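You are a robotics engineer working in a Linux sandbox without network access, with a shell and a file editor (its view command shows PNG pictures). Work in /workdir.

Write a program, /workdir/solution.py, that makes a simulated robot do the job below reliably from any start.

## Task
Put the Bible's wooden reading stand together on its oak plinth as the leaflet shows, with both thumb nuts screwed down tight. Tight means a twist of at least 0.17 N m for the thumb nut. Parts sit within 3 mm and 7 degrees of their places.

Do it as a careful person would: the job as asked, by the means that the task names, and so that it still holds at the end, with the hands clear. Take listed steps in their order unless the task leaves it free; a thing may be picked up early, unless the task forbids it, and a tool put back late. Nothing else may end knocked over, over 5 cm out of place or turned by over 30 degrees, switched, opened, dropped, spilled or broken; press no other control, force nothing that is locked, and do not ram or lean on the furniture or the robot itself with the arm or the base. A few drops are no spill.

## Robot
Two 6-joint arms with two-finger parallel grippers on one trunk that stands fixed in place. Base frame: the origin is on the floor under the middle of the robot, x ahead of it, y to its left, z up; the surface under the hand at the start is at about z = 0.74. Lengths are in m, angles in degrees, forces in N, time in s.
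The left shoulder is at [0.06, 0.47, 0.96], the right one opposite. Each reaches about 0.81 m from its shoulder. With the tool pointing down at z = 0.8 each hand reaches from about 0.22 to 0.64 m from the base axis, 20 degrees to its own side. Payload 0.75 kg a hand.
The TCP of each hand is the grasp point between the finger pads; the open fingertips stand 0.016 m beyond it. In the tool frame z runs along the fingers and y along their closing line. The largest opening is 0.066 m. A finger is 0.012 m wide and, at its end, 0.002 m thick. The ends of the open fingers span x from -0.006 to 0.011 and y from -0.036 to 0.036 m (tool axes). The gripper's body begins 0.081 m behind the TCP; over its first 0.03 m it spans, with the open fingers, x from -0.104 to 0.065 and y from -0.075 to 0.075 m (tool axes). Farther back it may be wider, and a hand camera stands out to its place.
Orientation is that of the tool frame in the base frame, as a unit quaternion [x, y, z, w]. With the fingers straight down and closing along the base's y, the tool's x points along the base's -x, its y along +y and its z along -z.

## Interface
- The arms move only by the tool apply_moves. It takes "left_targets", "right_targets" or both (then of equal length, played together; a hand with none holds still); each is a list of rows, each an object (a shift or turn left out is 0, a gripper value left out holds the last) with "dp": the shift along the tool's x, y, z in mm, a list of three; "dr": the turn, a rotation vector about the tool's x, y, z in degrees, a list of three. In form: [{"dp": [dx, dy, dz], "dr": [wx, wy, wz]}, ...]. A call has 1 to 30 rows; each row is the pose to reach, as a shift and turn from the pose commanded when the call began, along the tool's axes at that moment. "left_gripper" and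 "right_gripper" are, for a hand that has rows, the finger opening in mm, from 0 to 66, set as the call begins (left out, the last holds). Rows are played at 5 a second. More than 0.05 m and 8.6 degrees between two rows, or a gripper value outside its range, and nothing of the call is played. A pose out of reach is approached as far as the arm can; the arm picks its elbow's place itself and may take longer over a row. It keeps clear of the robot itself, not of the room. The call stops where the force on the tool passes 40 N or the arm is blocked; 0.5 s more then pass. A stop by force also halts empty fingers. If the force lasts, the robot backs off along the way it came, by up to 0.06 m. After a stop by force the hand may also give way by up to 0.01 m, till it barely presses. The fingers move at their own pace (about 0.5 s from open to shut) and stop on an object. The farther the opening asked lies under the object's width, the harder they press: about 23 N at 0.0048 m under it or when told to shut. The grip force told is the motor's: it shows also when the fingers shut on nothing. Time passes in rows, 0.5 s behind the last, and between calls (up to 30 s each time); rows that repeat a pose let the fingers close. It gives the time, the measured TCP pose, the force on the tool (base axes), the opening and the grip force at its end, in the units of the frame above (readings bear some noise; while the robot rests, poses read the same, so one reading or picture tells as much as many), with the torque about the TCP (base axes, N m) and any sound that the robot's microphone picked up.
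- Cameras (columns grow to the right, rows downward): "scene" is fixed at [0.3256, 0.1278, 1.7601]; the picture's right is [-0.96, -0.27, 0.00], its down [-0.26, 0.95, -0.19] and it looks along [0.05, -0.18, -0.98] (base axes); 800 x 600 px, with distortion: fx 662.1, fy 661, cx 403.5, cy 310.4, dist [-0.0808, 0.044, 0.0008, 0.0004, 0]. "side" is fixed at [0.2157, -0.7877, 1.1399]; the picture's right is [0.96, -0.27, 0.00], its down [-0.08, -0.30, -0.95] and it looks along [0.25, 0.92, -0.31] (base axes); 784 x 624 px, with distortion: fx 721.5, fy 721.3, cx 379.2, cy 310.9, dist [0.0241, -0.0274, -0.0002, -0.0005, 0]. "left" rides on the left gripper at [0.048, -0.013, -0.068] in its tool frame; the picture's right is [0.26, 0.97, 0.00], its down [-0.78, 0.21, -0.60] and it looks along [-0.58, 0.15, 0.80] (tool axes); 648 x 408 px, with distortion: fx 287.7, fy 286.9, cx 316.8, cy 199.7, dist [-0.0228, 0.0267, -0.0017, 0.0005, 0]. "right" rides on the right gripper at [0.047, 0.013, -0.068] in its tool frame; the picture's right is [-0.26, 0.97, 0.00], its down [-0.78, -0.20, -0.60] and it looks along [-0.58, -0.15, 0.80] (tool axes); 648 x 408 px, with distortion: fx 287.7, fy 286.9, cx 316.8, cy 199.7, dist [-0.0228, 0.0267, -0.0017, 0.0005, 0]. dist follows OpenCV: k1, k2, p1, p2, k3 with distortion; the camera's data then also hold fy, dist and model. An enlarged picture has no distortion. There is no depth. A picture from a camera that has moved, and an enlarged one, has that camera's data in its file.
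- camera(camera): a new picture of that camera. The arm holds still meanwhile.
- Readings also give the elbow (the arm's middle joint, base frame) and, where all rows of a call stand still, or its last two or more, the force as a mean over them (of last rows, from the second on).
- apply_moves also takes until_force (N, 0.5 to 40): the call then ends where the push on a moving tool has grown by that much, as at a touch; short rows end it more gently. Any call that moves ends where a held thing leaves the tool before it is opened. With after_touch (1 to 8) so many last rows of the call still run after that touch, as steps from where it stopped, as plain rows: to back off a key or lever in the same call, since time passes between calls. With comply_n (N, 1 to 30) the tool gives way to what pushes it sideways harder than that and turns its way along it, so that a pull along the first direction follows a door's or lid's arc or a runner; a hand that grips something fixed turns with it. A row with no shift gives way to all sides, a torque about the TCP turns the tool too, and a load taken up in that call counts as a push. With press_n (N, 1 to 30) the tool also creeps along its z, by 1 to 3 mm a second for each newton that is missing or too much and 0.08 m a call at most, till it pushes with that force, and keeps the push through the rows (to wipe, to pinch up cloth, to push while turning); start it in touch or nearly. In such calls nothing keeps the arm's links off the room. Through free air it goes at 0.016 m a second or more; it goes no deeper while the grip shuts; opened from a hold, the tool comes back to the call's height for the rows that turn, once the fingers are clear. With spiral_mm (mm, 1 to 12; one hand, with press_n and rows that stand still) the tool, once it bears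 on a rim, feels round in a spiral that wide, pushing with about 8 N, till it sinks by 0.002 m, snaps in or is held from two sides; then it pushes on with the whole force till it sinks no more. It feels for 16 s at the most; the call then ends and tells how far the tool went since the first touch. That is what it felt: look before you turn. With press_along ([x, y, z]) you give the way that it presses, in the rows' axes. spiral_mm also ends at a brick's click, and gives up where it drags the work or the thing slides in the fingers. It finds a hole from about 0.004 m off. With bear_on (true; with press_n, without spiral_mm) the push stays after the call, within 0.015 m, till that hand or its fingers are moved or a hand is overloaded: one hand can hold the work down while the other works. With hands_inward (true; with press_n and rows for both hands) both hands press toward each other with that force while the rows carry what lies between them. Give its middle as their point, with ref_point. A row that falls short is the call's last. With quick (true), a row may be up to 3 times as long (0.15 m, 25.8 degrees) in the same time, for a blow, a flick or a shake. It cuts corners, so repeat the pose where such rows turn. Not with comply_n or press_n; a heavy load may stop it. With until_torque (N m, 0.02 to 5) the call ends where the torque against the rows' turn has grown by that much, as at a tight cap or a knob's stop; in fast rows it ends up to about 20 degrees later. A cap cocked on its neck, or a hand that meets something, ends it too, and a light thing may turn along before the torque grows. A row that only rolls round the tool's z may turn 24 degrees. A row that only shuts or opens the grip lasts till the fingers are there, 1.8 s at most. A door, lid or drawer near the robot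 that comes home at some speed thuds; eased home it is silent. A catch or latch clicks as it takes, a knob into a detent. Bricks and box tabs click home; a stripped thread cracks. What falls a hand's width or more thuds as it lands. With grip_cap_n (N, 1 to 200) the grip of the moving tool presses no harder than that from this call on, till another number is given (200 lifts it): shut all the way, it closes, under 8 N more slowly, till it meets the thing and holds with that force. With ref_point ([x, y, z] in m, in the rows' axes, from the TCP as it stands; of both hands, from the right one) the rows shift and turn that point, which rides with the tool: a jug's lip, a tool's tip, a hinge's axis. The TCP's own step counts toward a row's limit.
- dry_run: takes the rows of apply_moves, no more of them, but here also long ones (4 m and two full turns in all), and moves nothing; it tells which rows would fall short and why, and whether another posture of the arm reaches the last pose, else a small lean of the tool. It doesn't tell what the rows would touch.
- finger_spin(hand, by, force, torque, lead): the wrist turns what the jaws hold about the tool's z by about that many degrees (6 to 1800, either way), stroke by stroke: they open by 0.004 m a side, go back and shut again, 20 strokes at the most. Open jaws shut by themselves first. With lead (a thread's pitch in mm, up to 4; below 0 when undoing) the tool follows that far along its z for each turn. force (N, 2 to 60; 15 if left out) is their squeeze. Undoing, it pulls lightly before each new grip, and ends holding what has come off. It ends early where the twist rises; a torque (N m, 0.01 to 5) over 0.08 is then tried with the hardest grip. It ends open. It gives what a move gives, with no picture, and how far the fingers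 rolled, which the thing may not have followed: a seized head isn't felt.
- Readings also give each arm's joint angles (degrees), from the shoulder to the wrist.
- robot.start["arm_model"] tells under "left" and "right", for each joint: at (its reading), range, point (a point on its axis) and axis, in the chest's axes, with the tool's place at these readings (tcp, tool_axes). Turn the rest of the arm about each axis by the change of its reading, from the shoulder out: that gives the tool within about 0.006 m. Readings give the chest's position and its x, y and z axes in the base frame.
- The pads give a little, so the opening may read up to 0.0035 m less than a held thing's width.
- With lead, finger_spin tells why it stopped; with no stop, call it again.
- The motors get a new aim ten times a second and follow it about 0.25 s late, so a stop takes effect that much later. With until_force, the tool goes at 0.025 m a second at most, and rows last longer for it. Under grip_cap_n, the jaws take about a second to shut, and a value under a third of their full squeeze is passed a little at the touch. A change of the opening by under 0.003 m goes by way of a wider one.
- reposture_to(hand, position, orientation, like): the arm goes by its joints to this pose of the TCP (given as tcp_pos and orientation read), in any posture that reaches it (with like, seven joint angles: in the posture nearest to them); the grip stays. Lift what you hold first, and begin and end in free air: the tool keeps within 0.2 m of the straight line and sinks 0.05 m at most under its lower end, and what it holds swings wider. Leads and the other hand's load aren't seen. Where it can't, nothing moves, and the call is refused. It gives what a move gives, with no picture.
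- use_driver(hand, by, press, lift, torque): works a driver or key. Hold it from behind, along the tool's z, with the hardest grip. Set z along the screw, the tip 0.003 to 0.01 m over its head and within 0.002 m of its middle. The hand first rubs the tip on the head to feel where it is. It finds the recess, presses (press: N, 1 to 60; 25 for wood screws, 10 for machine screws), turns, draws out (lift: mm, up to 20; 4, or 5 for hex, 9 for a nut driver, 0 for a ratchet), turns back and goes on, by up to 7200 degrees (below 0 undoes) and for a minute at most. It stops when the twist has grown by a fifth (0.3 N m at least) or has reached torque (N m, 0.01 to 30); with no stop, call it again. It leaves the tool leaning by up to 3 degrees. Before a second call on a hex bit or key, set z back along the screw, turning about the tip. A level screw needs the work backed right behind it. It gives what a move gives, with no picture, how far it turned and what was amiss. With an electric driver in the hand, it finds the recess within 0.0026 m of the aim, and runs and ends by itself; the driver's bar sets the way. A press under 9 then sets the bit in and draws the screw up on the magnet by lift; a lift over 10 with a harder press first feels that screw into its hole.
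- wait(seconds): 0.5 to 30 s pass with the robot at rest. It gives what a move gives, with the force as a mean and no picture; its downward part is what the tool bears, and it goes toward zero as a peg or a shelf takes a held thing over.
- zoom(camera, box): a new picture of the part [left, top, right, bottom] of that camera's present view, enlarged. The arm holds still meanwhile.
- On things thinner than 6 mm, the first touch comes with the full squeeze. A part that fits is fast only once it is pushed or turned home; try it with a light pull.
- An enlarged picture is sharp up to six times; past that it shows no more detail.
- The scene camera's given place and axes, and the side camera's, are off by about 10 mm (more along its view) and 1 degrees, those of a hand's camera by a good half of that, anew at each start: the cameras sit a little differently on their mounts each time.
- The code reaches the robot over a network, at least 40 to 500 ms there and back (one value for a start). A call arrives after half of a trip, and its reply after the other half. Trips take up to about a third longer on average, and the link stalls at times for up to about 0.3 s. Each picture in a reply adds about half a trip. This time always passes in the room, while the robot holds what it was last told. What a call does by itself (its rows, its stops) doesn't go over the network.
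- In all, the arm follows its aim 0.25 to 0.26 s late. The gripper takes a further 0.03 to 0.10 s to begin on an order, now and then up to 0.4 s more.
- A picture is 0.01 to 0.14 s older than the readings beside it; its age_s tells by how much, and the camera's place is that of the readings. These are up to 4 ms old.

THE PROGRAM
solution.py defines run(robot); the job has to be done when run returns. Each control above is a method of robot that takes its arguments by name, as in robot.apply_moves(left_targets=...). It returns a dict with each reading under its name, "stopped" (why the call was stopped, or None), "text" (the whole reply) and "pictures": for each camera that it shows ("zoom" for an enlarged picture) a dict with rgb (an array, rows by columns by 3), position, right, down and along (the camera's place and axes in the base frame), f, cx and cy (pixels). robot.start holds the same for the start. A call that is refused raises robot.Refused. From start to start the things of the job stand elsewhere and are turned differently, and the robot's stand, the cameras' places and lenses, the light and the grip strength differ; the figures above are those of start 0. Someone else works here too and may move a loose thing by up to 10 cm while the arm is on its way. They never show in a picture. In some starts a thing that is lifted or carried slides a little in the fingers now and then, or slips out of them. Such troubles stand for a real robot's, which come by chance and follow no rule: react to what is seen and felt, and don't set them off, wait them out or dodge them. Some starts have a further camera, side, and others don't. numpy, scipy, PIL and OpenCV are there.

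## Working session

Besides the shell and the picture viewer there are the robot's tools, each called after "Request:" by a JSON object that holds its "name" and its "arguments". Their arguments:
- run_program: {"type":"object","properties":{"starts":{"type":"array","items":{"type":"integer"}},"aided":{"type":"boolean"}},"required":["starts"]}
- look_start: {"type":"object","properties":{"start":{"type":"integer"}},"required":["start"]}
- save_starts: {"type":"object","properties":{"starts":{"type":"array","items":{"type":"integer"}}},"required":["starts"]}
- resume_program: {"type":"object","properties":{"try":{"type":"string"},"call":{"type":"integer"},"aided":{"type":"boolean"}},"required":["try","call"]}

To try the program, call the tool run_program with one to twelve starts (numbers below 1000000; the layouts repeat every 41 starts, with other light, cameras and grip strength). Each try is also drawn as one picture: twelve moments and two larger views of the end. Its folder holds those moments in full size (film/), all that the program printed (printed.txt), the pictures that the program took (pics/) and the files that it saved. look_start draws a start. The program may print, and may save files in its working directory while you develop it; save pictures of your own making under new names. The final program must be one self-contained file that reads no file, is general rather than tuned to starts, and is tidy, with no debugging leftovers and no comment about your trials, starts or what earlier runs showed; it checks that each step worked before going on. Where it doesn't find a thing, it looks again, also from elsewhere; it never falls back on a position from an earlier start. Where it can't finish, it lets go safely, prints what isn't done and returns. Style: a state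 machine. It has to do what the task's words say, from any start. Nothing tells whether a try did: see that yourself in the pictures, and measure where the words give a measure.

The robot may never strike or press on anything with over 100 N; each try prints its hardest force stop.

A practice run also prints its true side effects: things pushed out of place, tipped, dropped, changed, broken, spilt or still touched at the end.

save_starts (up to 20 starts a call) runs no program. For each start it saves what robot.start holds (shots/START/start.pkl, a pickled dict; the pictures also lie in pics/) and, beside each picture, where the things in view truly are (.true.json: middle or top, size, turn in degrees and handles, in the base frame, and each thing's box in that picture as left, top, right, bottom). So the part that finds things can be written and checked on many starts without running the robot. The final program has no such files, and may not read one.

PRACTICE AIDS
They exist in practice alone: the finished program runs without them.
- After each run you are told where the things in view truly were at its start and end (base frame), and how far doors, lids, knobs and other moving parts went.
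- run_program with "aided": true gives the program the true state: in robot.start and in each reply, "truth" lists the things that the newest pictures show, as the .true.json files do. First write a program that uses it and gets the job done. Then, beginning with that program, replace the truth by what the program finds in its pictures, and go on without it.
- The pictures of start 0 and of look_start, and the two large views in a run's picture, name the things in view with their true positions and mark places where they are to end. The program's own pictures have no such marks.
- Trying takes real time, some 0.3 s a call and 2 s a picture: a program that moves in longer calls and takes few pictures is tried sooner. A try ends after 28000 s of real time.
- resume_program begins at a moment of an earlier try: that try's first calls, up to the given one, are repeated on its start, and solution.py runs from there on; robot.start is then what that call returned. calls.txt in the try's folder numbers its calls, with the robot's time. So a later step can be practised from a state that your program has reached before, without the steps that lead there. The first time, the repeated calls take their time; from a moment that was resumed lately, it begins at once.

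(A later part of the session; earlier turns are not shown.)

```bash
cd /workdir; cat src/e_arm.py src/f_world.py
```

```text
# -------------------------------------------------------------------- arms

UPPER_ARM, UPPER_BEND, FOREARM, HAND = 0.3059, 11.31 * DEG, 0.3, 0.2
LOWEST = np.array([-175, -104, 2, -175, -105, -175]) * DEG
HIGHEST = np.array([175, 70, 178, 175, 126, 175]) * DEG
# How far each soft joint hangs from its command, and how far friction holds it back.
SAG = np.array([0, 0.6, -0.3, -0.1, 0.9, 0]) * DEG
PLAY = np.array([0.1, 0.7, 0.25, 0.1, 0.15, 0.1]) * DEG
# How large the errors of the six joint readings and of the arm's place may be.
ERROR_SIZES = np.r_[np.array([1.2, 0.7, 0.7, 3.5, 1.5, 1.5]) * DEG, np.array([13, 13, 7]) * MM]
DOWN = np.diag([-1.0, 1.0, -1.0])
WIDE = 0.066


def about_y(angle):
    c, s = np.cos(angle), np.sin(angle)
    return np.array([[c, 0, s], [0, 1, 0], [-s, 0, c]])


def about_z(angle):
    c, s = np.cos(angle), np.sin(angle)
    return np.array([[c, -s, 0], [s, c, 0], [0, 0, 1]])


class Arm:
    """One arm. Its poses are true ones: the readings less the errors that its camera has shown."""

    def __init__(self, robot, name):
        self.robot, self.name = robot, name
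        self.side = 1 if name == "left" else -1
        self.shoulder = np.array([0.06, 0.47 * self.side, 0.96])
        self.mount = nominal_mount(self.side)
        self.errors, self.doubt = np.zeros(9), np.diag(ERROR_SIZES ** 2)
        self.residue = np.eye(4)
        self.mat, self.grasp = None, None
        self.rest = frame(DOWN, (0.32, 0.58 * self.side, 1.03))
        self.take(robot.start)
        self.forget_command()

    def take(self, reply):
        self.reply = reply
        rotation = Rotation.from_quat(reply[self.name + "_orientation"]).as_matrix()
        self.read = frame(rotation, reply[self.name + "_tcp_pos"])
        self.opening = reply[self.name + "_opening"]
        told = np.delete(reply[self.name + "_joint angles"], 2) * DEG
        self.joints = told + wrap(self.solve(self.read, np.sign(told[4]))[0] - told)

    def forget_command(self):
        self.command, self.trend = self.joints - SAG, np.zeros(6)

    @property
    def pose(self):
        return self.pose_at(self.joints)

    def modelled(self, joints, errors):
        return shift(*errors[6:]) @ self.links(joints + errors[:6])[2]

    def pose_at(self, joints):
        return self.modelled(joints, self.errors) @ self.residue

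    def reach(self, pose):
        """The joint readings for a true pose, and how much of the arm's length is to spare."""
        joints, spare = self.solve(shift(*-self.errors[6:]) @ pose @ inverse(self.residue))
        return joints - self.errors[:6], spare

    def joints_for(self, pose):
        return self.reach(pose)[0]

    def sensitivity(self):
        here = self.modelled(self.joints, self.errors)
        return np.array([difference(self.modelled(self.joints, self.errors + 1e-5 * step), here)
                         for step in np.eye(9)]).T / 1e-5

    def slack(self):
        """What is unknown about the hand's true pose."""
        sensitivity = self.sensitivity()
        slack = Slack(self.pose[:3, 3], 1.2, 0.35)
        slack.scale = np.linalg.cholesky(sensitivity @ self.doubt @ sensitivity.T + slack.scale ** 2)
        return slack

    def learn(self, slack):
        """Takes in where a picture has shown the hand to be."""
        seen = slack.motion() @ self.pose
        expected = slack.scale @ slack.scale.T
        gain = self.doubt @ self.sensitivity().T @ np.linalg.inv(expected)
        self.errors = self.errors + gain @ difference(seen, self.modelled(self.joints, self.errors))
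        self.doubt = self.doubt - gain @ (expected - slack.scale @ slack.doubt @ slack.scale.T) @ gain.T
        self.doubt += 0.004 * np.diag(ERROR_SIZES ** 2)
        self.residue = inverse(self.modelled(self.joints, self.errors)) @ seen

    def links(self, joints):
        """Elbow, wrist and the tool's read pose at these joint angles."""
        waist, shoulder, elbow, roll, pitch, tool = joints
        base = about_z(-self.side * waist)
        elbow_at = self.shoulder + UPPER_ARM * base @ about_y(shoulder + UPPER_BEND)[:, 2]
        rotation = base @ about_y(shoulder + elbow)
        wrist_at = elbow_at + FOREARM * rotation[:, 2]
        rotation = rotation @ about_z(-self.side * roll) @ about_y(pitch) @ about_z(-self.side * tool)
        return elbow_at, wrist_at, frame(rotation, wrist_at + HAND * rotation[:, 2])

    def bodies(self, slacks=(), margin=3 * MM):
        """The arm as bodies that hide things; the fingers come first."""
        elbow, wrist, _ = self.links(self.joints + self.errors[:6])
        bodies = [Body(finger_shape(self.opening), self.pose, slacks, False, margin),
                  Body(PALM, self.pose, slacks, False, 3 * margin)]
        for a, b in ((self.shoulder, elbow), (elbow, wrist)):
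            axes = np.array([*across(unit(b - a)), unit(b - a)]).T
            bodies.append(Body(LINK, frame(axes, a + self.errors[6:]), measured=False))
        return bodies

    def solve(self, read, bend=1):
        """The joint angles for a read pose, and how much of the arm's length is to spare."""
        wrist = read[:3, 3] - HAND * read[:3, 2] - self.shoulder
        cosine = (wrist @ wrist - UPPER_ARM ** 2 - FOREARM ** 2) / (2 * UPPER_ARM * FOREARM)
        elbow = np.arccos(np.clip(cosine, -1, 1))
        upper = np.arctan2(np.hypot(*wrist[:2]), wrist[2]) - np.arctan2(
            FOREARM * np.sin(elbow), UPPER_ARM + FOREARM * np.cos(elbow))
        rest = (about_z(heading(wrist)) @ about_y(upper + elbow)).T @ read[:3, :3]
        joints = np.array([-self.side * heading(wrist), upper - UPPER_BEND, elbow + UPPER_BEND,
                           -self.side * np.arctan2(bend * rest[1, 2], bend * rest[0, 2]),
                           bend * np.arccos(np.clip(rest[2, 2], -1, 1)),
                           -self.side * np.arctan2(bend * rest[2, 1], -bend * rest[2, 0])])
        return joints, UPPER_ARM + FOREARM - length(wrist)

    def rows(self, commands):
        back = inverse(self.links(self.command)[2])
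        steps = [back @ self.links(command)[2] for command in commands]
        return [{"dp": (step[:3, 3] / MM).tolist(), "dr": (turn_vector(step[:3, :3]) / DEG).tolist()}
                for step in steps]

    def play(self, path, learn=0.6, opening=None, **options):
        """Runs through a few sets of joint angles, leading each joint by its friction."""
        commands, last = [], self.joints
        distance, angle = apart(self.links(self.command + SAG)[2], self.links(path[0])[2])
        lead_in = np.linspace(last, path[0], 2 + int(max(distance / 0.042, angle / (7.5 * DEG))))[1:-1]
        for joints in [*lead_in, *path]:
            self.trend = np.clip(self.trend + (joints - last) / (0.15 * DEG), -1, 1)
            commands.append(joints - SAG + self.trend * PLAY)
            last = joints
        if opening is not None:
            options[self.name + "_gripper"] = float(np.clip(opening / MM, 0, 66))
        reply = self.robot.apply_moves(**{self.name + "_targets": self.rows(commands)}, **options)
        self.take(reply)
        self.command = commands[-1] - learn * np.clip(last - self.joints, -DEG, DEG)
        short = "out of reach" in reply["text"] and apart(self.pose, self.pose_at(last))[0] > 12 * MM
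        if reply["stopped"] or short:
            self.forget_command()
        return reply["stopped"] or (short and "kept short of its aim")

    def follow(self, path, pace=1.0, **options):
        """Goes through sets of joint angles in rows of a fitting size; tells why it was stopped."""
        corners = [self.joints, *path]
        fine = np.vstack([np.linspace(a, b, 2 + int(np.abs(b - a).max() / (2 * DEG))) for a, b in zip(corners, path)])
        poses = [self.links(joints)[2] for joints in fine]
        gone = np.cumsum([0] + [max(d / 0.032, a / (6.5 * DEG), 1e-6) for d, a in map(apart, poses, poses[1:])])
        marks = np.linspace(0, gone[-1], 2 + int(gone[-1] / pace))[1:]
        rows = [np.array([np.interp(mark, gone, angles) for angles in fine.T]) for mark in [*marks, gone[-1]]]
        for k in range(0, len(rows), 28):
            stopped = self.play(rows[k:k + 28], learn=0.4 if k + 28 >= len(rows) else 0, **options)
            if stopped:
                return stopped
        return None

    def straight(self, pose):
        distance, angle = apart(self.pose, pose)
        count = max(1, int(np.ceil(max(distance / 0.015, angle / (5 * DEG)))))
        return [self.joints_for(between(self.pose, pose, (k + 1) / count)) for k in range(count)]

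    def move(self, pose, pace=0.5, **options):
        return self.follow(self.straight(pose), pace, **options)

    def grip(self, opening, **options):
        options[self.name + "_gripper"] = float(np.clip(opening / MM, 0, 66))
        self.take(self.robot.apply_moves(**{self.name + "_targets": [{}, {}]}, **options))

    def roll(self, angle, sink=0.0, step=23 * DEG, **options):
        """Turns the last joint alone to an angle while sinking along the fingers; tells why it was stopped."""
        twist = -self.side * (angle - self.command[5])
        count = max(1, int(np.ceil(abs(twist) / step)))
        rows = [{"dp": [0, 0, sink / MM * k / count], "dr": [0, 0, twist / DEG * k / count]} for k in range(1, count + 1)]
        reply = self.robot.apply_moves(**{self.name + "_targets": rows}, **options)
        self.take(reply)
        if reply["stopped"]:
            self.forget_command()
        else:
            self.command = np.r_[self.solve(self.links(self.command)[2] @ shift(z=sink))[0][:5], angle]
        return reply["stopped"]

    def feel_in(self, newtons, millimetres):
        """Presses straight down and feels round in a spiral till the load sinks in."""
        self.take(self.robot.apply_moves(**{self.name + "_targets": [{}, {}]}, press_n=newtons, spiral_mm=millimetres,
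                                         press_along=(-self.pose[2, :3]).tolist()))
        self.forget_command()

    @property
    def twist(self):
        """The torque with which the hand turns something clockwise round its fingers."""
        return -float(self.read[:3, 2] @ self.reply[self.name + "_wrist_torque"])

    def picture(self):
        """A picture of the hand's camera, whose place also tells where the arm has crept to."""
        picture = self.robot.camera(camera=self.name)["pictures"][self.name]
        self.read = camera_pose(picture) @ inverse(nominal_mount(self.side))
        self.joints = self.joints + wrap(self.solve(self.read, np.sign(self.joints[4]))[0] - self.joints)
        return picture


# ------------------------------------------------------------------- world

ON_TABLE = ((3, 3, 0), (0, 0, 1.5))
IN_SEAT = ((1.5, 1.5, 0.5), (1, 1, 1))
IN_HAND = ((2.5, 0.5, 2.5), (1, 3.5, 1))
LEANING = ((3, 3, 1.5), (2, 2, 2))
PADS = np.array([3.5, 0, 8]) * MM  # where the fingers bear on a part, in the tool frame


class Thing:
    """A thing on the table, or carried by a hand or by another thing."""

    def __init__(self, kind, pose):
        self.kind, self.shape = kind, kind.shape
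        self.carrier, self.local, self.freedom = None, pose, ON_TABLE
        self.support, self.seen, self.colour = 0.0, 0.0, 0.0
        self.proved = False

    @property
    def pose(self):
        return self.local if self.carrier is None else self.carrier.pose @ self.local

    @property
    def held(self):
        return isinstance(self.carrier, Arm)

    @property
    def shown(self):
        """Whether the last look bore it out."""
        return self.seen > 6 and self.support > 0.45 and self.colour > 0.3

    @property
    def gainsaid(self):
        """Whether the last look had its place in sight and did not bear it out."""
        return self.seen > 6 and not self.shown

    def put(self, pose):
        self.local = pose if self.carrier is None else inverse(self.carrier.pose) @ pose

    def attach(self, carrier, freedom):
        """From now on it moves with the carrier, and is that unsure (mm, degrees) along the carrier's axes."""
        pose = self.pose
        self.carrier, self.freedom = carrier, freedom
        self.put(pose)

    def slack(self, widen=1):
        millimetres, degrees = np.array(self.freedom) * widen
        if self.carrier is None:
            return Slack(self.pose[:3, 3], millimetres, degrees)
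        pivot = carry(self.carrier.pose, PADS) if self.held else self.pose[:3, 3]
        return Slack(pivot, millimetres, degrees, self.carrier.pose[:3, :3])

    def points(self, spacing=2 * MM):
        return carry(self.pose, self.shape.skin(spacing))


class World:
    """The arms and the things, kept in step with what the cameras show."""

    def __init__(self, robot):
        self.robot = robot
        self.arms = self.left, self.right = Arm(robot, "left"), Arm(robot, "right")
        self.things, self.decoys, self.clutter = [], [], Clutter()
        self.scene, self.scene_error, self.scene_known = None, np.eye(4), False

    def other(self, arm):
        return self.left if arm is self.right else self.right

    def all(self, kind):
        return [thing for thing in self.things if thing.kind is kind]

    def missing(self, kind):
        return max(0, NEEDED[kind] - len(self.all(kind)))

    def add(self, kind, pose):
        self.things.append(Thing(kind, pose))
        return self.things[-1]

    def forget(self, thing):
        self.things = [each for each in self.things if thing not in (each, each.carrier)]

    def load(self, arm):
        return next((thing for thing in self.things if thing.carrier is arm), None)

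    def riders(self, holder):
        return [thing for thing in self.things if thing.carrier is holder]

    def scene_view(self):
        picture = self.robot.camera(camera="scene")["pictures"]["scene"]
        self.scene = View(picture, self.scene_error @ camera_pose(picture))
        self.scene.mat = self.scene.mat_tone()
        return self.scene

    def close_view(self, point, half):
        """An enlarged picture of the scene camera round a point, if that is in its field."""
        size, middle = self.scene.size, self.scene.project(point)
        if not self.scene.inside(middle):
            return None
        halves = size / size.min() * half * self.scene.focal[0] / length(point - self.scene.pose[:3, 3])
        halves = np.clip(halves, size / 12, size / 2)
        middle = np.clip(middle, halves, size - halves)
        box = [int(value) for value in (*(middle - halves), *(middle + halves))]
        picture = self.robot.zoom(camera="scene", box=box)["pictures"]["zoom"]
        return View(picture, self.scene_error @ camera_pose(picture), mat=self.scene.mat)

    def hand_view(self, arm):
        picture = arm.picture()
        return View(picture, arm.pose @ arm.mount, mat=arm.mat)

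    def relief(self, things):
        """The height of these things over the table, cell by cell."""
        heights = np.zeros(MAP_SIZE, np.float32)
        for points in (thing.points() for thing in things):
            np.maximum.at(heights, cells(points), points[:, 2] - TABLE)
        return heights

    def hiding(self, arm=None, slacks=None):
        """The parts of both arms that may hide things from a hand's camera or from the scene camera."""
        bodies = []
        for each in self.arms:
            chain = slacks[each] if slacks else ()
            bodies += each.bodies(chain, 1.2 * MM)[:1] if each is arm else each.bodies(chain)
        return bodies

    def calibrate(self, arm):
        """Finds the hand camera's place on its mount from the outlines of the fingers."""
        pictures = []
        for opening in (0.02, WIDE):
            arm.grip(opening)
            pictures.append((arm.picture(), finger_shape(arm.opening)))
        arm.mat = View(pictures[-1][0]).mat_tone()
        mount = nominal_mount(arm.side)
        for start in [ORIGIN] + [sign * 1.5 * axis for axis in np.eye(3) for sign in (1, -1)]:
            slack = Slack(mount[:3, 3], np.array([4.5, 3.5, 6.5]), 0.5)
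            slack.value[:3] = start
            sights = [(View(picture, mount, [slack]), [Body(shape, np.eye(4))]) for picture, shape in pictures]
            fit(sights, 60)
            if min(bodies[0].support for _, bodies in sights) > 0.7:
                arm.mount = sights[0][0].pose
                return True
        return False

    def calibrate_scene(self, anchors):
        """Finds the scene camera's height and lean from things that are known to lie on the table."""
        views = [self.close_view(thing.pose[:3, 3], 0.16) for thing in anchors]
        error = Slack(self.scene.pose[:3, 3], np.array([8, 8, 14]), np.array([0.8, 0.8, 0.1]))
        slacks = {thing: [Slack(thing.pose[:3, 3], np.array([20, 20, 0]), np.array([0, 0, 2]))]
                  for thing in self.things if thing.carrier is None}
        bodies = {thing: Body(thing.shape, thing.pose, slacks[thing.carrier or thing]) for thing in self.things}
        for view in views:
            view.slacks = [error]
        fit([(view, list(bodies.values()) + self.hiding()) for view in views], 12)
        self.scene_known = all(bodies[thing].support > 0.5 for thing in anchors)
        if self.scene_known:
            self.scene_error = error.motion() @ self.scene_error
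            self.scene.guess = error.motion() @ self.scene.guess
            for thing in slacks:
                thing.put(bodies[thing].pose)

    def look(self, arm, target=None, above=False, radius=24):
        """Corrects the hand and all that its camera shows; tells whether the target was borne out.

        With above, the scene camera's picture of the target is taken in too; with no arm, that camera alone.
        """
        views = [self.hand_view(arm)] if arm else []
        if (above and self.scene_known) or not arm:
            views += filter(None, [self.close_view(target.pose[:3, 3], 0.17)])
        views = views or [self.scene_view()]
        load = arm and self.load(arm)
        needed = {thing: 1 for thing in (target, load) if thing}
        slacks, bodies = self.match(arm, views, radius, needed)
        if load and load.gainsaid:
            self.find_in_hand(arm, views[0])
        if any(thing.gainsaid for thing in needed):
            needed = {thing: 3 if thing.gainsaid and thing is not load else 1 for thing in needed}
            slacks, bodies = self.match(arm, views, radius * max(needed.values()) ** 0.7, needed)
        shown = [thing for thing in bodies if thing.shown]
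        if arm and sum(thing.seen for thing in shown if thing.carrier is not arm) > 25:
            for each in self.arms:
                if each is arm or self.load(each) in shown:
                    each.learn(slacks[each][0])
        for thing in shown:
            guess = bodies[thing].guess
            thing.local = rigid(thing.local @ inverse(guess) @ slacks[thing][0].motion() @ guess)
        self.view = views[0]
        return target is None or target.shown

    def find_in_hand(self, arm, view):
        """Finds where a held part is between the fingers, even if it has slid or turned a good way."""
        load, view = self.load(arm), copy.copy(view)
        view.slacks = []
        others = [Body(thing.shape, thing.pose, measured=False) for thing in self.things if thing is not load]
        others += self.hiding(arm)

        def rated(pose, bonus=0.0):
            body = Body(load.shape, pose, [load.slack(1.3)])
            fit([(view, [body] + others)], 24)
            return bonus + body.seen * body.support / (body.seen + 4), body.pose

        marks = [rated(load.pose, 0.12)]
        if marks[0][0] < 0.72:
            material = load.shape.material
            credit = np.select([view.covered([body for body in others if body.shape.material in (material, BLACK)]),
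                                view.shows(material), view.materials < WHITE], [0, 1, -1], 0)
            pads, steps = carry(arm.pose, PADS), np.linspace(-24, 24, 9) * MM
            poses = [shift(*arm.pose[:3, :3] @ (x, 0, z)) @ spin(arm.pose[:3, 1], degrees * DEG, pads) @ load.pose
                     for x in steps for z in steps for degrees in range(-30, 31, 10)]
            poses = [pose for pose in poses if load.shape.distance(carry(inverse(pose), [pads])) < 4 * MM
                     and load.shape.distance(carry(inverse(pose), [view.pose[:3, 3]])) > 12 * MM]
            poses.sort(key=lambda pose: -credit[view.covered([Body(load.shape, pose)])].sum())
            marks += map(rated, poses[:5])
        mark, pose = max(marks, key=lambda each: each[0])
        if mark > 0.42:
            load.put(rigid(pose))

    def match(self, arm, views, radius, widened):
        """Fits all things that are near to the views, and once more without those that do not fit."""
        eye = views[0].pose[:3, 3]
        near = [thing for thing in self.things if any(
            view.inside(view.project(thing.points(10 * MM)), -10).any() for view in views)]
        doubted = [thing for thing in near if thing not in widened
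                   and np.linalg.norm(thing.points(10 * MM) - eye, axis=1).min() > 0.16 + 1.3 * (eye[2] - TABLE)]
        for thing in self.things:
            thing.support = thing.seen = thing.colour = 0.0
        for _ in range(2):
            slacks = {None: [], **{each: [each.slack()] for each in self.arms}}
            for thing in sorted(self.things, key=lambda thing: isinstance(thing.carrier, Thing)):
                slacks[thing] = [thing.slack(widened.get(thing, 1))] + slacks[thing.carrier]
            bodies = {thing: Body(thing.shape, thing.pose, slacks[thing], thing not in doubted) for thing in near}
            views[0].slacks = slacks[arm]
            sights = [(view, list(bodies.values()) + self.hiding(arm if view is views[0] else None, slacks))
                      for view in views]
            fit(sights, int(radius))
            measured = [thing for thing in near if thing not in doubted]
            for thing in measured:
                body = bodies[thing]
                thing.support, thing.seen = body.support, body.seen
                thing.colour = max(view.colour_match(body, [b for b in shown if b is not body]) for view, shown in sights)
            wrong = [thing for thing in measured if thing.seen > 12 and not thing.shown and thing not in widened]
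            if not wrong:
                break
            doubted += wrong
        return slacks, bodies
```

```bash
cd /workdir; cat src/g_find.py src/h_plan.py
```

```text
# ---------------------------------------------------------- finding things

WORK_MIDDLE, WORK_HALVES = np.array([0.46, -0.08]), np.array([0.28, 0.5])


def sightings(view, known, shape, rest, load):
    """Poses at which the picture, laid flat on the table, shows the shape's outline in its colour."""
    skin = carry(rest, shape.skin())
    size = np.linalg.norm(skin[:, :2], axis=1).max()
    step = np.clip(size / 12, 1.2 * MM, 3 * MM)
    border, ring = int(size / step) + 5, int(round(6 * MM / step))
    counts = (WORK_HALVES / step).astype(int) + border
    xs, ys = np.meshgrid(*(m + step * np.arange(-n, n + 1) for m, n in zip(WORK_MIDDLE, counts)), indexing="ij")
    ground = np.stack([xs, ys, np.full_like(xs, TABLE + 0.6 * skin[:, 2].max())], -1)
    alike = [body for body in known if body.shape.material in (shape.material, BLACK)]
    credit = np.select([view.covered(alike, 1) | (view.materials == BLACK), view.shows(shape.material),
                        np.isin(view.materials, [each.material for each in load]), view.covered(known)],
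                       [0.3, 1.0, 0.55, 0.15], 0.0)
    flat = view.read(credit, ground, 0.3).astype(np.float32)
    best, yaws = np.zeros_like(flat), np.zeros_like(flat)
    round_about = 0.1 if np.ptp(skin[:, :2], axis=0).min() > 1.9 * size else 2 * np.pi if shape is SIDE else np.pi
    for yaw in np.arange(0, round_about, 4 * DEG if size > 0.04 else 10 * DEG):
        outline = np.zeros((2 * border + 1,) * 2, np.uint8)
        outline[tuple((carry(spin(EZ, yaw), skin)[:, :2] / step).round().astype(int).T + border)] = 1
        outline = cv2.morphologyEx(outline, cv2.MORPH_CLOSE, np.ones((3, 3), np.uint8))
        around = grown(outline, ring) - outline
        score = cv2.filter2D(flat, -1, (outline / outline.sum() - around / around.sum()).astype(np.float32))
        yaws[score > best], best = yaw, np.maximum(score, best)
    best, found = best[border:-border, border:-border], []
    xs, ys, yaws = (grid[border:-border, border:-border] for grid in (xs, ys, yaws))
    while best.max() > 0.33 and len(found) < 6:
        k = np.unravel_index(best.argmax(), best.shape)
        found.append((float(best[k]), flat_pose(xs[k], ys[k], TABLE, yaws[k])))
        offsets = carry(inverse(found[-1][1]), np.stack([xs, ys, xs], -1))[..., :2]
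        best[np.all(np.abs(offsets) < np.abs(skin[:, :2]).max(0) + 4 * MM, axis=-1)] = 0
    return found


def come_to_rest(shape, flat, heights, eye):
    """The pose in which a shape that seems from eye to lie flat on the table lies on a relief."""
    skin, pose = shape.skin(5 * MM), flat
    middle = carry(flat, skin.mean(0))
    slopes = np.array(list(itertools.product(np.linspace(-0.7, 0.7, 71), repeat=2)))
    for _ in range(2):
        points = carry(flat, skin)
        needed = TABLE + heights[cells(carry(pose, skin))] - points[:, 2]
        lifts = (needed - slopes @ (points - middle)[:, :2].T).max(1)
        best = np.argmin(lifts + 2 * MM * np.abs(slopes).sum(1))
        rise = max(0.0, lifts[best]) * (eye - middle) / (eye - middle)[2]
        pose = shift(*rise) @ spin(np.cross(np.r_[slopes[best], 0], EZ), 1, middle) @ flat
    return pose


def has_bore(view, pose):
    """Whether a nut at this pose shows a dark hole, which a cap or a lid does not."""
    top = carry(pose, (0, 0, 7.5 * MM)) + 7.5 * MM * EZ
    angles = np.arange(12) * np.pi / 6
    out = np.stack([np.cos(angles), np.sin(angles), 0 * angles], -1) * MM
    light = tones(view.rgb)[..., 2]
    hole, face = (view.read(light, top + radius * out, 0) for radius in (1.8, 6))
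    return np.median(face) - np.percentile(hole, 20) > 0.2


def footing(kind, pose):
    """How unsure the pose of a part is that lies like this."""
    level = any(rest[2, :3] @ pose[2, :3] > np.cos(1.5 * DEG) for rest in kind.rests)
    return ON_TABLE if level else LEANING


class Finder:
    """Looks for things in a view, and adds those that its edges and colours bear out to the world."""

    def __init__(self, world, view, arm=None):
        self.world, self.view, self.arm = world, view, arm

    def known(self):
        return [Body(thing.shape, thing.pose, measured=False) for thing in self.world.things] + self.world.hiding(self.arm)

    def nearer(self, point, shape):
        half = 0.07 if np.ptp(shape.skin(), axis=0).max() < 0.1 else 0.16
        return self.view if self.arm else self.world.close_view(point, half) or self.view

    def rate(self, view, shape, pose, freedom, seats=()):
        """Fits a shape to the view, with what its seats seem to hold; gives a mark and the pose."""
        slack, others, view = Slack(pose[:3, 3], *np.array(freedom)), self.known(), copy.copy(view)
        if not (self.arm or self.world.scene_known):
            view.guess, view.slacks = view.pose, [Slack(ORIGIN, 12 * EZ, 0)]
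        seated = [Body(each, pose @ seat, [slack]) for each, seat in seats]
        bodies = [Body(shape, pose, [slack])] + [body for body in seated if view.colour_match(body, others) > 0.25]
        radius = 12 * MM * view.focal[0] / length(pose[:3, 3] - view.pose[:3, 3])
        fit([(view, bodies + others)], int(np.clip(radius, 10, 40)))
        support = sum(body.seen * body.support for body in bodies) / (sum(body.seen for body in bodies) + 4)
        colour = view.colour_match(bodies[0], bodies[1:] + others)
        filled = sum(body.support > 0.4 for body in bodies[1:])
        if colour < 0.4 or (shape is NUT and not has_bore(view, bodies[0].pose)):
            return 0.0, pose
        return support + (-0.12 if seats and not filled else 0.04 * filled), bodies[0].pose

    def find(self, kind, seats=()):
        """The poses at which the view shows things of a kind that are not known yet, the likeliest first."""
        options = [(score, flat, rest) for rest in kind.rests
                   for score, flat in sightings(self.view, self.known(), kind.shape, rest, [each for each, _ in seats])]
        ways = {plinth_kind: turns(EZ, 2), block_kind: turns(EZ, 2), peg_kind: turns(EZ, 2),
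                cradle_kind: turns(EZ, 4)[:2]}.get(kind, [np.eye(4)])
        tried = [thing.pose for thing in self.world.decoys if thing.kind is kind]
        for _, flat, _ in sorted(options, key=lambda option: 0.5 * length(option[1][:2, 3] - WORK_MIDDLE) - option[0]):
            if any(length((flat - each)[:2, 3]) < 20 * MM for each in tried):
                continue
            tried.append(flat)
            view = self.nearer(flat[:3, 3], kind.shape)
            near = [each @ way @ rest for _, each, rest in options if apart(flat, each)[0] < 20 * MM for way in ways]
            if kind is nut_kind:
                near = [flat @ rest for rest in kind.rests[:2]] + [pose for pose in near if abs(pose[2, 2]) < 0.5]
            guesses = [pose for each in near for pose in self.lies(kind, each)]
            mark, pose = max((self.rate(view, kind.shape, guess, 2 * np.array(footing(kind, guess)), seats)
                              for guess in guesses), key=lambda rated: rated[0])
            if mark > 0.56:
                yield pose

    def lies(self, kind, flat):
        """The ways in which a part may lie: on the table, or on the things that it overlaps."""
        poses = [flat]
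        heights = cv2.erode(self.world.relief([thing for thing in self.world.things if not thing.held]), np.ones((2, 2)))
        for cap in (0.021, 0.033, 0.2) if kind not in HOLDERS else ():
            pose = come_to_rest(kind.shape, flat, np.where(heights > cap, 0.018, heights), self.view.pose[:3, 3])
            if all(apart(pose, other)[0] > 2 * MM for other in poses):
                poses.append(pose)
        return poses

    def fill(self, holder):
        """Adds the missing parts that stand in the seats of a holder."""
        world, view = self.world, self.nearer(holder.pose[:3, 3] + 0.03 * EZ, RAIL)
        for kind, seat in holder.kind.seats:
            taken = any(apart(thing.pose, holder.pose @ seat)[0] < 15 * MM for thing in world.all(kind))
            if world.missing(kind) and not taken:
                mark, pose = self.rate(view, kind.shape, holder.pose @ seat, ((2.5, 2.5, 0), (0, 0, 1)))
                if mark > (0.55 if holder.kind is plinth_kind else 0.4):
                    world.add(kind, pose).attach(holder, IN_SEAT)

    def take_stock(self):
        """Finds all that is still missing, as far as this view shows it."""
        world = self.world
        for kind in HOLDERS:
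            if not world.all(kind):
                seats = [(each.shape, seat) for each, seat in kind.seats if kind is not plinth_kind]
                for pose in itertools.islice(self.find(kind, seats), 1):
                    floor = footprint(world.add(kind, pose).points(), CELL)
                    for thing in world.things:
                        if thing.carrier is None and thing.kind not in HOLDERS and floor[cells(thing.points())].any():
                            world.forget(thing)
        for holder in (holder for kind in HOLDERS[::-1] for holder in world.all(kind)):
            if any(world.missing(kind) for kind, _ in holder.kind.seats):
                self.fill(holder)
        for kind in NEEDED:
            if kind not in HOLDERS:
                for pose in itertools.islice(self.find(kind), world.missing(kind)):
                    world.add(kind, pose).freedom = footing(kind, pose)

    def follow(self, holder):
        """Finds a holder that has been moved, with all that it carries; tells whether it did."""
        world, things = self.world, self.world.things
        seats = [(rider.shape, rider.local) for rider in world.riders(holder)]
        world.forget(holder)
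        pose = next((pose for pose in self.find(holder.kind, seats) if apart(pose, holder.pose)[0] < 0.16), None)
        world.things = things
        if pose is not None:
            holder.put(pose)
        return pose is not None

    def prove(self, nut):
        """Tells whether a thing shows to be a nut from close by, and finds out which face is up."""
        things = self.world.things
        self.world.forget(nut)
        poses = [nut.pose, nut.pose @ nut_kind.rests[1]]
        (mark, _), (other_mark, other) = (self.rate(self.view, NUT, pose, ON_TABLE) for pose in poses)
        self.world.things = things
        if other_mark > mark + 0.03:
            nut.put(other)
        return max(mark, other_mark) > 0.4


# ------------------------------------------------------------- free space

CELL = 2 * MM
MAP_CORNER, MAP_SIZE = np.array([0.08, -0.9]), np.array([440, 840])
CELL_PLACES = np.stack(np.meshgrid(*(corner + CELL * np.arange(count) for corner, count in zip(MAP_CORNER, MAP_SIZE)),
                                   indexing="ij"), -1)


def cells(points):
    return tuple(np.clip(np.round((points[..., :2] - MAP_CORNER) / CELL).astype(int), 0, MAP_SIZE - 1).T)


def footprint(points, margin):
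    mask = np.zeros(MAP_SIZE, np.uint8)
    mask[cells(points)] = 1
    return grown(mask, int(margin / CELL)) > 0


def distances(area):
    return CELL * cv2.distanceTransform((~area).astype(np.uint8), cv2.DIST_L2, 3)


class Clutter:
    """Everything on the table that is not part of the job, as what is left where no view shows the mat."""

    LEVELS = np.arange(0.002, 0.25, 0.01)

    def __init__(self):
        self.filled = np.ones((len(self.LEVELS), *(MAP_SIZE // 2)), bool)
        self.floor, self.heights = np.zeros(MAP_SIZE, bool), np.zeros(MAP_SIZE, np.float32)

    def carve(self, view, things, hiding):
        eye = view.pose[:3, 3]
        known = view.covered([Body(thing.shape, thing.pose) for thing in things], 3)
        free = ((view.materials == MAT) | known) & ~view.covered(hiding, 2)
        free = cv2.erode(cv2.medianBlur(free.astype(np.uint8), 5), np.ones((2, 2), np.uint8)) > 0
        places = CELL_PLACES[::2, ::2]
        for filled, level in zip(self.filled, self.LEVELS):
            points = np.c_[places[filled], np.full(filled.sum(), TABLE + level)]
            steep = eye[2] - points[:, 2] > 0.45 * np.linalg.norm(points[:, :2] - eye[:2], axis=1)
            filled[filled] = ~(view.read(free, points, False) & steep)
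        blocked = cv2.morphologyEx(self.filled[0].astype(np.uint8), cv2.MORPH_OPEN, np.ones((3, 3), np.uint8))
        self.floor = np.kron(blocked == 0, np.ones((2, 2), bool))
        blocked[:int(np.median(np.argmin(blocked, axis=0)[blocked.min(0) == 0])) + 4] = 0
        inner = 2 * CELL * cv2.distanceTransform(blocked, cv2.DIST_L2, 3)
        carved = 0.01 * (1 + np.cumprod(self.filled, axis=0).sum(0))
        heights = blocked * np.minimum(carved, np.minimum(0.1 + inner, 10 * grown(inner, 6)))
        self.heights = np.kron(heights, np.ones((2, 2))).astype(np.float32)


# ---------------------------------------------------------------- planning

FINE, NEAR, ROOMY = 3 * MM, 8 * MM, 20 * MM
STAND_FRONT, STAND_TOP = 0.17, 0.835  # the robot's own stand
# One way to have a part in a hand; the tool's pose in the part's frame is way @ grasp.pose.
Hold = namedtuple("Hold", "cost arm grasp way")
# A hold, and what follows it: the goal's pose for the part, or the part's pose in the air and the next hold.
Plan = namedtuple("Plan", "cost hold pose taker")


def hand_points(opening):
    return np.vstack([finger_shape(opening).skin(6 * MM), PALM.skin(12 * MM)])


class Room:
    """The height of all that a hand has to keep clear of, with three widths of margin."""

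    def __init__(self, world, without=(), hands=()):
        things = [thing for thing in world.things if thing not in without and (thing.carrier in hands or not thing.held)]
        self.heights = np.maximum(world.clutter.heights, world.relief(things))
        self.heights[CELL_PLACES[..., 0] < STAND_FRONT] = STAND_TOP - TABLE
        self.floor = world.clutter.floor
        for points in (carry(arm.pose, hand_points(arm.opening)) for arm in hands):
            np.maximum.at(self.heights, cells(points), points[:, 2] - TABLE)
        self.tops = {margin: TABLE + grown(self.heights, round(margin / CELL)) for margin in (FINE, NEAR, ROOMY)}

    def gap(self, points, margin):
        return float(np.min(points[:, 2] - self.tops[margin][cells(points)]))

    def clearance(self):
        """How far each cell of the table is from the nearest thing or edge."""
        return distances(~self.floor | (self.heights > 0))

    def roomy(self, pose, points):
        return self.gap(carry(pose, points), ROOMY) > ROOMY

    def crowding(self, pose, opening):
        """A cost for how near an open hand comes to things on its way in to a pose; infinite where it touches."""
        fingers, palm = finger_shape(opening).skin(6 * MM), PALM.skin(12 * MM)
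        for back in (0, 0.02, 0.05):
            there = backed(pose, back)
            if self.gap(carry(there, fingers), FINE) < 1.2 * MM or self.gap(carry(there, palm), NEAR) < NEAR:
                return np.inf
        return float(np.clip(1 - self.gap(carry(pose, palm), ROOMY) / ROOMY, 0, 1.5))


def strain(arm, *poses, least=7 * MM):
    """A cost for how near these poses take an arm to the ends of its joints; infinite beyond them."""
    cost = 0.0
    for pose in poses:
        joints, spare = arm.reach(pose)
        slacks = np.minimum(joints - LOWEST, HIGHEST - joints) * (1, 2.5, 1, 1, 1, 1)
        slack = min(slacks.min(), joints[4] - 8 * DEG)
        if spare < least or slack < 7 * DEG:
            return np.inf
        cost = max(cost, max(0, 35 * MM - spare) / (15 * MM) + max(0, 25 * DEG - slack) / (20 * DEG))
    return cost


def holds(arm, room, kind, pose, grasps=None, facing=None, least=7 * MM):
    """The ways in which an arm can have a part at a pose, the best first.

    Facing is what its camera should see, and least how much of its length it has to have to spare.
    """
    grasps = kind.grasps if grasps is None else grasps
    tools = pose @ np.array(kind.alike)[:, None] @ np.array([grasp.pose for grasp in grasps])
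    wrists = tools[..., :3, 3] - HAND * tools[..., :3, 2]
    near = np.linalg.norm(wrists - arm.shoulder, axis=-1) < UPPER_ARM + FOREARM + 0.02
    found = []
    for i, k in np.argwhere(near & (tools[..., 2, 2] < -0.4) & (np.abs(tools[..., 2, 1]) < 0.6)):
        tool, grasp = tools[i, k], grasps[k]
        cost = strain(arm, tool, raised(tool, kind.entry + 0.025), backed(tool, 0.06), least=least)
        if cost < np.inf:
            cost += room.crowding(tool, grasp.opening) + grasp.cost + 3 * abs(tool[2, 1]) + 1 + tool[2, 2]
        if facing is not None:
            cost += 0.6 * (1 + tool[:3, 0] @ (facing - tool[:3, 3]) / max(0.08, length(facing - tool[:3, 3])))
        if cost < np.inf:
            found.append(Hold(cost, arm, grasp, kind.alike[i]))
    return sorted(found, key=lambda hold: hold.cost)


def first_holds(world, part):
    """The hold that a part is in, or those in which it can be taken; cramped ones where there are no others."""
    if part.held:
        return [Hold(0.0, part.carrier, part.carrier.grasp.moved_to(inverse(part.local)), np.eye(4))]
    world.clutter.heights[footprint(part.points(), 10 * MM)] = 0
    room = Room(world, without=[part])
    for grasps in (part.kind.grasps, part.kind.cramped_grasps):
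        found = [hold for arm in world.arms for hold in holds(arm, room, part.kind, part.pose, grasps)]
        if found:
            break
    return sorted(found, key=lambda hold: hold.cost)


def hands_clear(giver, taker):
    """Whether two holds on one part leave both hands room, also as they open and draw back."""
    relative = inverse(giver.way @ giver.grasp.pose) @ taker.way @ taker.grasp.pose
    if relative[2, 2] > np.cos(35 * DEG) or length(carry(relative, -0.09 * EZ) + 0.09 * EZ) < 0.1:
        return False
    if PALM.distance(carry(relative, PALM.skin(12 * MM))) < 14 * MM:
        return False
    for first, second, placing in ((giver, taker, relative), (taker, giver, inverse(relative))):
        shut = finger_shape(first.grasp.width)
        for opening, back in ((second.grasp.width, 0), (second.grasp.opening, 0), (second.grasp.opening, 0.02)):
            points = carry(backed(placing, back), finger_shape(opening).skin(6 * MM))
            if shut.distance(points) < 4 * MM or PALM.distance(points) < 12 * MM:
                return False
    return True


def meeting(room, kind, giver, taker):
    """A cost and a pose for a part in the air at which both hands can have it."""
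    tools = {hold.arm.side: hold.way @ hold.grasp.pose for hold in (giver, taker)}
    leftward = unit(tools[-1][:3, 2] - tools[1][:3, 2])
    up = -tools[1][:3, 2] - tools[-1][:3, 2]
    up = unit(up) if length(up) > 0.1 else across(leftward)[0]
    local = frame(np.array([np.cross(leftward, up), leftward, up]).T, (tools[1][:3, 3] + tools[-1][:3, 3]) / 2)
    points = np.vstack([kind.shape.skin(8 * MM)] + [carry(tool, hand_points(WIDE)) for tool in tools.values()])
    options = itertools.product((0, 25, -25, 50, -50, 80, -80, 120, -120, 180), (0, 20, -20), (0, 20, -20),
                                (0.4, 0.34, 0.28), (0.88, 0.93, 0.98, 1.03))
    rated = sorted((abs(pitch) / 50 + (abs(yaw) + abs(bank)) / 40 + 6 * (0.4 - x) + 6 * (z - 0.88), pitch, yaw, bank, x, z)
                   for pitch, yaw, bank, x, z in options)
    best = np.inf, None
    for cost, pitch, yaw, bank, x, z in rated[:400]:
        if cost >= best[0]:
            break
        pose = frame(about_z(yaw * DEG) @ about_y(-pitch * DEG) @ turn(EX * bank * DEG), (x, 0, z)) @ inverse(local)
        for hold in (giver, taker):
            tool = pose @ tools[hold.arm.side]
            cost += strain(hold.arm, tool, backed(tool, 0.1)) if cost < best[0] else 0
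        if cost < best[0] and room.roomy(pose, points):
            best = cost, pose
    return best


class Router:
    """Plans how a part gets from one of several holds to its goal, through the other hand where need be."""

    def __init__(self, world, thing, goal):
        self.world, self.kind, self.goal = world, thing.kind, goal
        self.room = Room(world, without=[thing])
        self.facing = world.all(plinth_kind)[0].pose[:3, 3]

    def endings(self, arm, grasps):
        """For each grasp, the best hold with which the arm can put the part at the goal."""
        if self.kind is nut_kind:
            grasps = [grasp for grasp in grasps if grasp.pose[2, 2] < -np.cos(10 * DEG)]
        found = holds(arm, self.room, self.kind, self.goal, grasps, self.facing, 22 * MM) if grasps else []
        return {hold.grasp: hold for hold in reversed(found)}

    def direct(self, starts):
        plans = []
        for arm in self.world.arms:
            ends = self.endings(arm, list(dict.fromkeys(hold.grasp for hold in starts if hold.arm is arm)))
            plans += [Plan(hold.cost + ends[hold.grasp].cost, hold, ends[hold.grasp].way, None)
                      for hold in starts if hold.arm is arm and hold.grasp in ends]
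        return min(plans, key=lambda plan: plan.cost, default=None)

    def passing(self, starts, takers, budget=6000):
        """The cheapest way from one of the starts to one of the takers, whose cost is that of all that follows."""
        starts = list({(hold.arm, hold.grasp): hold for hold in reversed(starts)}.values())
        pairs = sorted(((start, taker) for start in starts for taker in takers if taker.arm is not start.arm),
                       key=lambda pair: pair[0].cost + pair[1].cost)
        best = Plan(np.inf, None, None, None)
        for start, taker in pairs[:budget]:
            if start.cost + taker.cost + 1 >= best.cost:
                break
            giver = start._replace(way=np.eye(4))
            for way in self.kind.alike[::max(1, len(self.kind.alike) // 16) | 1]:
                if hands_clear(giver, taker._replace(way=way)):
                    cost, pose = meeting(self.room, self.kind, giver, taker._replace(way=way))
                    if start.cost + taker.cost + cost < best.cost:
                        best = Plan(start.cost + taker.cost + cost, start, pose, taker._replace(way=way))
                    if cost < 1:
                        break
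        return best if best.hold else None

    def plan(self, starts, passes=2):
        direct = self.direct(starts)
        if not passes or (direct and direct.cost < starts[0].cost + 6):
            return direct
        ends = sorted((hold for arm in self.world.arms for hold in self.endings(arm, self.kind.grasps).values()),
                      key=lambda hold: hold.cost)
        single = self.passing(starts, ends)
        if direct and (not single or direct.cost < single.cost + 3):
            return direct
        if single or passes < 2:
            return single
        middles = [Hold(grasp.cost, arm, grasp, np.eye(4)) for arm in self.world.arms
                   for grasp in sorted(self.kind.grasps, key=lambda grasp: grasp.cost)[::3]]
        onward = (self.passing([middle], ends, 12) for middle in middles)
        return self.passing(starts, [plan.hold._replace(cost=plan.cost) for plan in onward if plan])


def resting_place(world, thing, starts, keep_free):
    """A plan and a free place on the table to lay a part down at; at worst it is set down as it is."""
    rest = max(thing.kind.rests, key=lambda rest: rest[2, :3] @ thing.pose[2, :3])
    as_it_is = frame(thing.pose[:3, :3], EZ * (thing.pose[2, 3] - thing.points()[:, 2].min()))
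    plan, spot = free_spot(world, thing, rest, starts, keep_free)
    return (plan, spot) if plan or not thing.held else free_spot(world, thing, as_it_is, starts, keep_free)


def free_spot(world, thing, rest, starts, keep_free):
    """A plan and a place, handy for the right arm, at which a part can rest in this way."""
    room = Room(world, without=[thing])
    clearance = np.minimum(room.clearance(), distances(keep_free) + 12 * MM) * ~keep_free
    places = CELL_PLACES[90:280:8, 60:560:8].reshape(-1, 2)
    options = []
    for arm in {hold.arm for hold in starts}:
        ranges = [np.linalg.norm(places - each.shoulder[:2], axis=1) for each in (world.right, arm)]
        costs = (40 * np.maximum(ranges[0] - 0.5, 0) + 40 * np.maximum(0.33 - ranges[0], 0)
                 + 20 * np.maximum(ranges[1] - 0.54, 0) + 2 * np.linalg.norm(places - thing.pose[:2, 3], axis=1))
        for yaw in np.arange(0, 180, 30) * DEG if thing.kind is not nut_kind else [0]:
            outline = carry(spin(EZ, yaw) @ rest, thing.shape.skin(12 * MM))[:, None, :2]
            spare = clearance[cells(places + outline)].min(1)
            marks = np.where(spare > 10 * MM, costs + 150 * np.maximum(0.028 - spare, 0), np.inf)
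            options += [(marks[k], arm, flat_pose(*places[k], TABLE, yaw) @ rest)
                        for k in np.argsort(marks)[:24:3] if marks[k] < np.inf]
    plain = [grasp for grasp in thing.kind.grasps if grasp.cost < 0.8 and thing.kind is not side_kind]
    best = np.inf, None, None
    for cost, arm, pose in sorted(options, key=lambda option: option[0]):
        if cost >= best[0] - starts[0].cost:
            break
        cost += min((hold.cost for hold in holds(world.right, room, thing.kind, pose, plain)), default=6) if plain else 0
        mine = [hold for hold in starts if hold.arm is arm]
        ends = holds(arm, room, thing.kind, pose, list(dict.fromkeys(hold.grasp for hold in mine))[:12])
        ends = {hold.grasp: hold for hold in reversed(ends)}
        for hold in mine:
            if hold.grasp in ends and cost + hold.cost + ends[hold.grasp].cost < best[0]:
                total = cost + hold.cost + ends[hold.grasp].cost
                best = total, Plan(total, hold, ends[hold.grasp].way, None), pose
    return best[1:]


def stretch(arm, plinth):
    """How far out an arm has to work, fingers down, on a plinth at this pose."""
    spots = [(x, y, 0) for x, y in STUDS] + [(x, y + dy, 0) for x, y in SLOTS for dy in (0, 45)]
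    return np.linalg.norm(carry(plinth, np.array(spots) * MM)[:, :2] - arm.shoulder[:2], axis=1).max()


def way_of_plinth(world):
    """A hold and the poses by which to slide the plinth into the right arm's reach, and the floor that takes."""
    arm, plinth = world.right, world.all(plinth_kind)[0]
    loose = [thing for thing in world.things if thing.carrier in (None, plinth) and thing.kind in NEEDED]
    room = Room(world, without=loose)
    clearance = room.clearance()
    outline = plinth.points(10 * MM)
    outline = outline[outline[:, 2] < TABLE + 2 * MM]
    at_start = clearance[cells(outline)].min()

    def swept(corners):
        return np.vstack([np.linspace(a, b, 2 + int(length(b - a) / 0.008)) for a, b in zip(corners, corners[1:])])

    def passable(steps):
        gone = np.linalg.norm(steps, axis=1)
        return np.all(clearance[cells(outline + steps[:, None])].min(0) > np.minimum(0.02, at_start + 0.2 * gone) - 3 * MM)

    moves = [np.array([x, y, 0]) for x in np.arange(-0.28, 0.05, 0.01) for y in np.arange(-0.32, 0.1, 0.01)]
    moves = [move for move in moves if clearance[cells(outline + move)].min() > 0.017]
    costs = [100 * max(0, stretch(arm, shift(*move) @ plinth.pose) - 0.535) + 3 * length(move)
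             + 30 * max(0, 0.035 - clearance[cells(outline + move)].min()) for move in moves]
    starts = holds(arm, room, plinth_kind, plinth.pose)
    for k in np.argsort(costs)[:300]:
        for via in (moves[k] / 2, moves[k] * (0.7, 0.2, 0), moves[k] * EX, moves[k] * EY):
            steps = swept([ORIGIN, via, moves[k]])
            if not passable(steps):
                continue
            poses = [shift(*move) @ plinth.pose for move in (via, moves[k])]
            for hold in starts:
                tools = [shift(*step) @ plinth.pose @ hold.grasp.pose for step in steps[::4]]
                if strain(arm, *tools) + sum(room.crowding(tool, hold.grasp.opening) for tool in tools) < np.inf:
                    floor = footprint((outline + steps[:, None]).reshape(-1, 3), 0.02)
                    return hold, poses, floor | footprint(outline + moves[k], 0.035)
    return None
```

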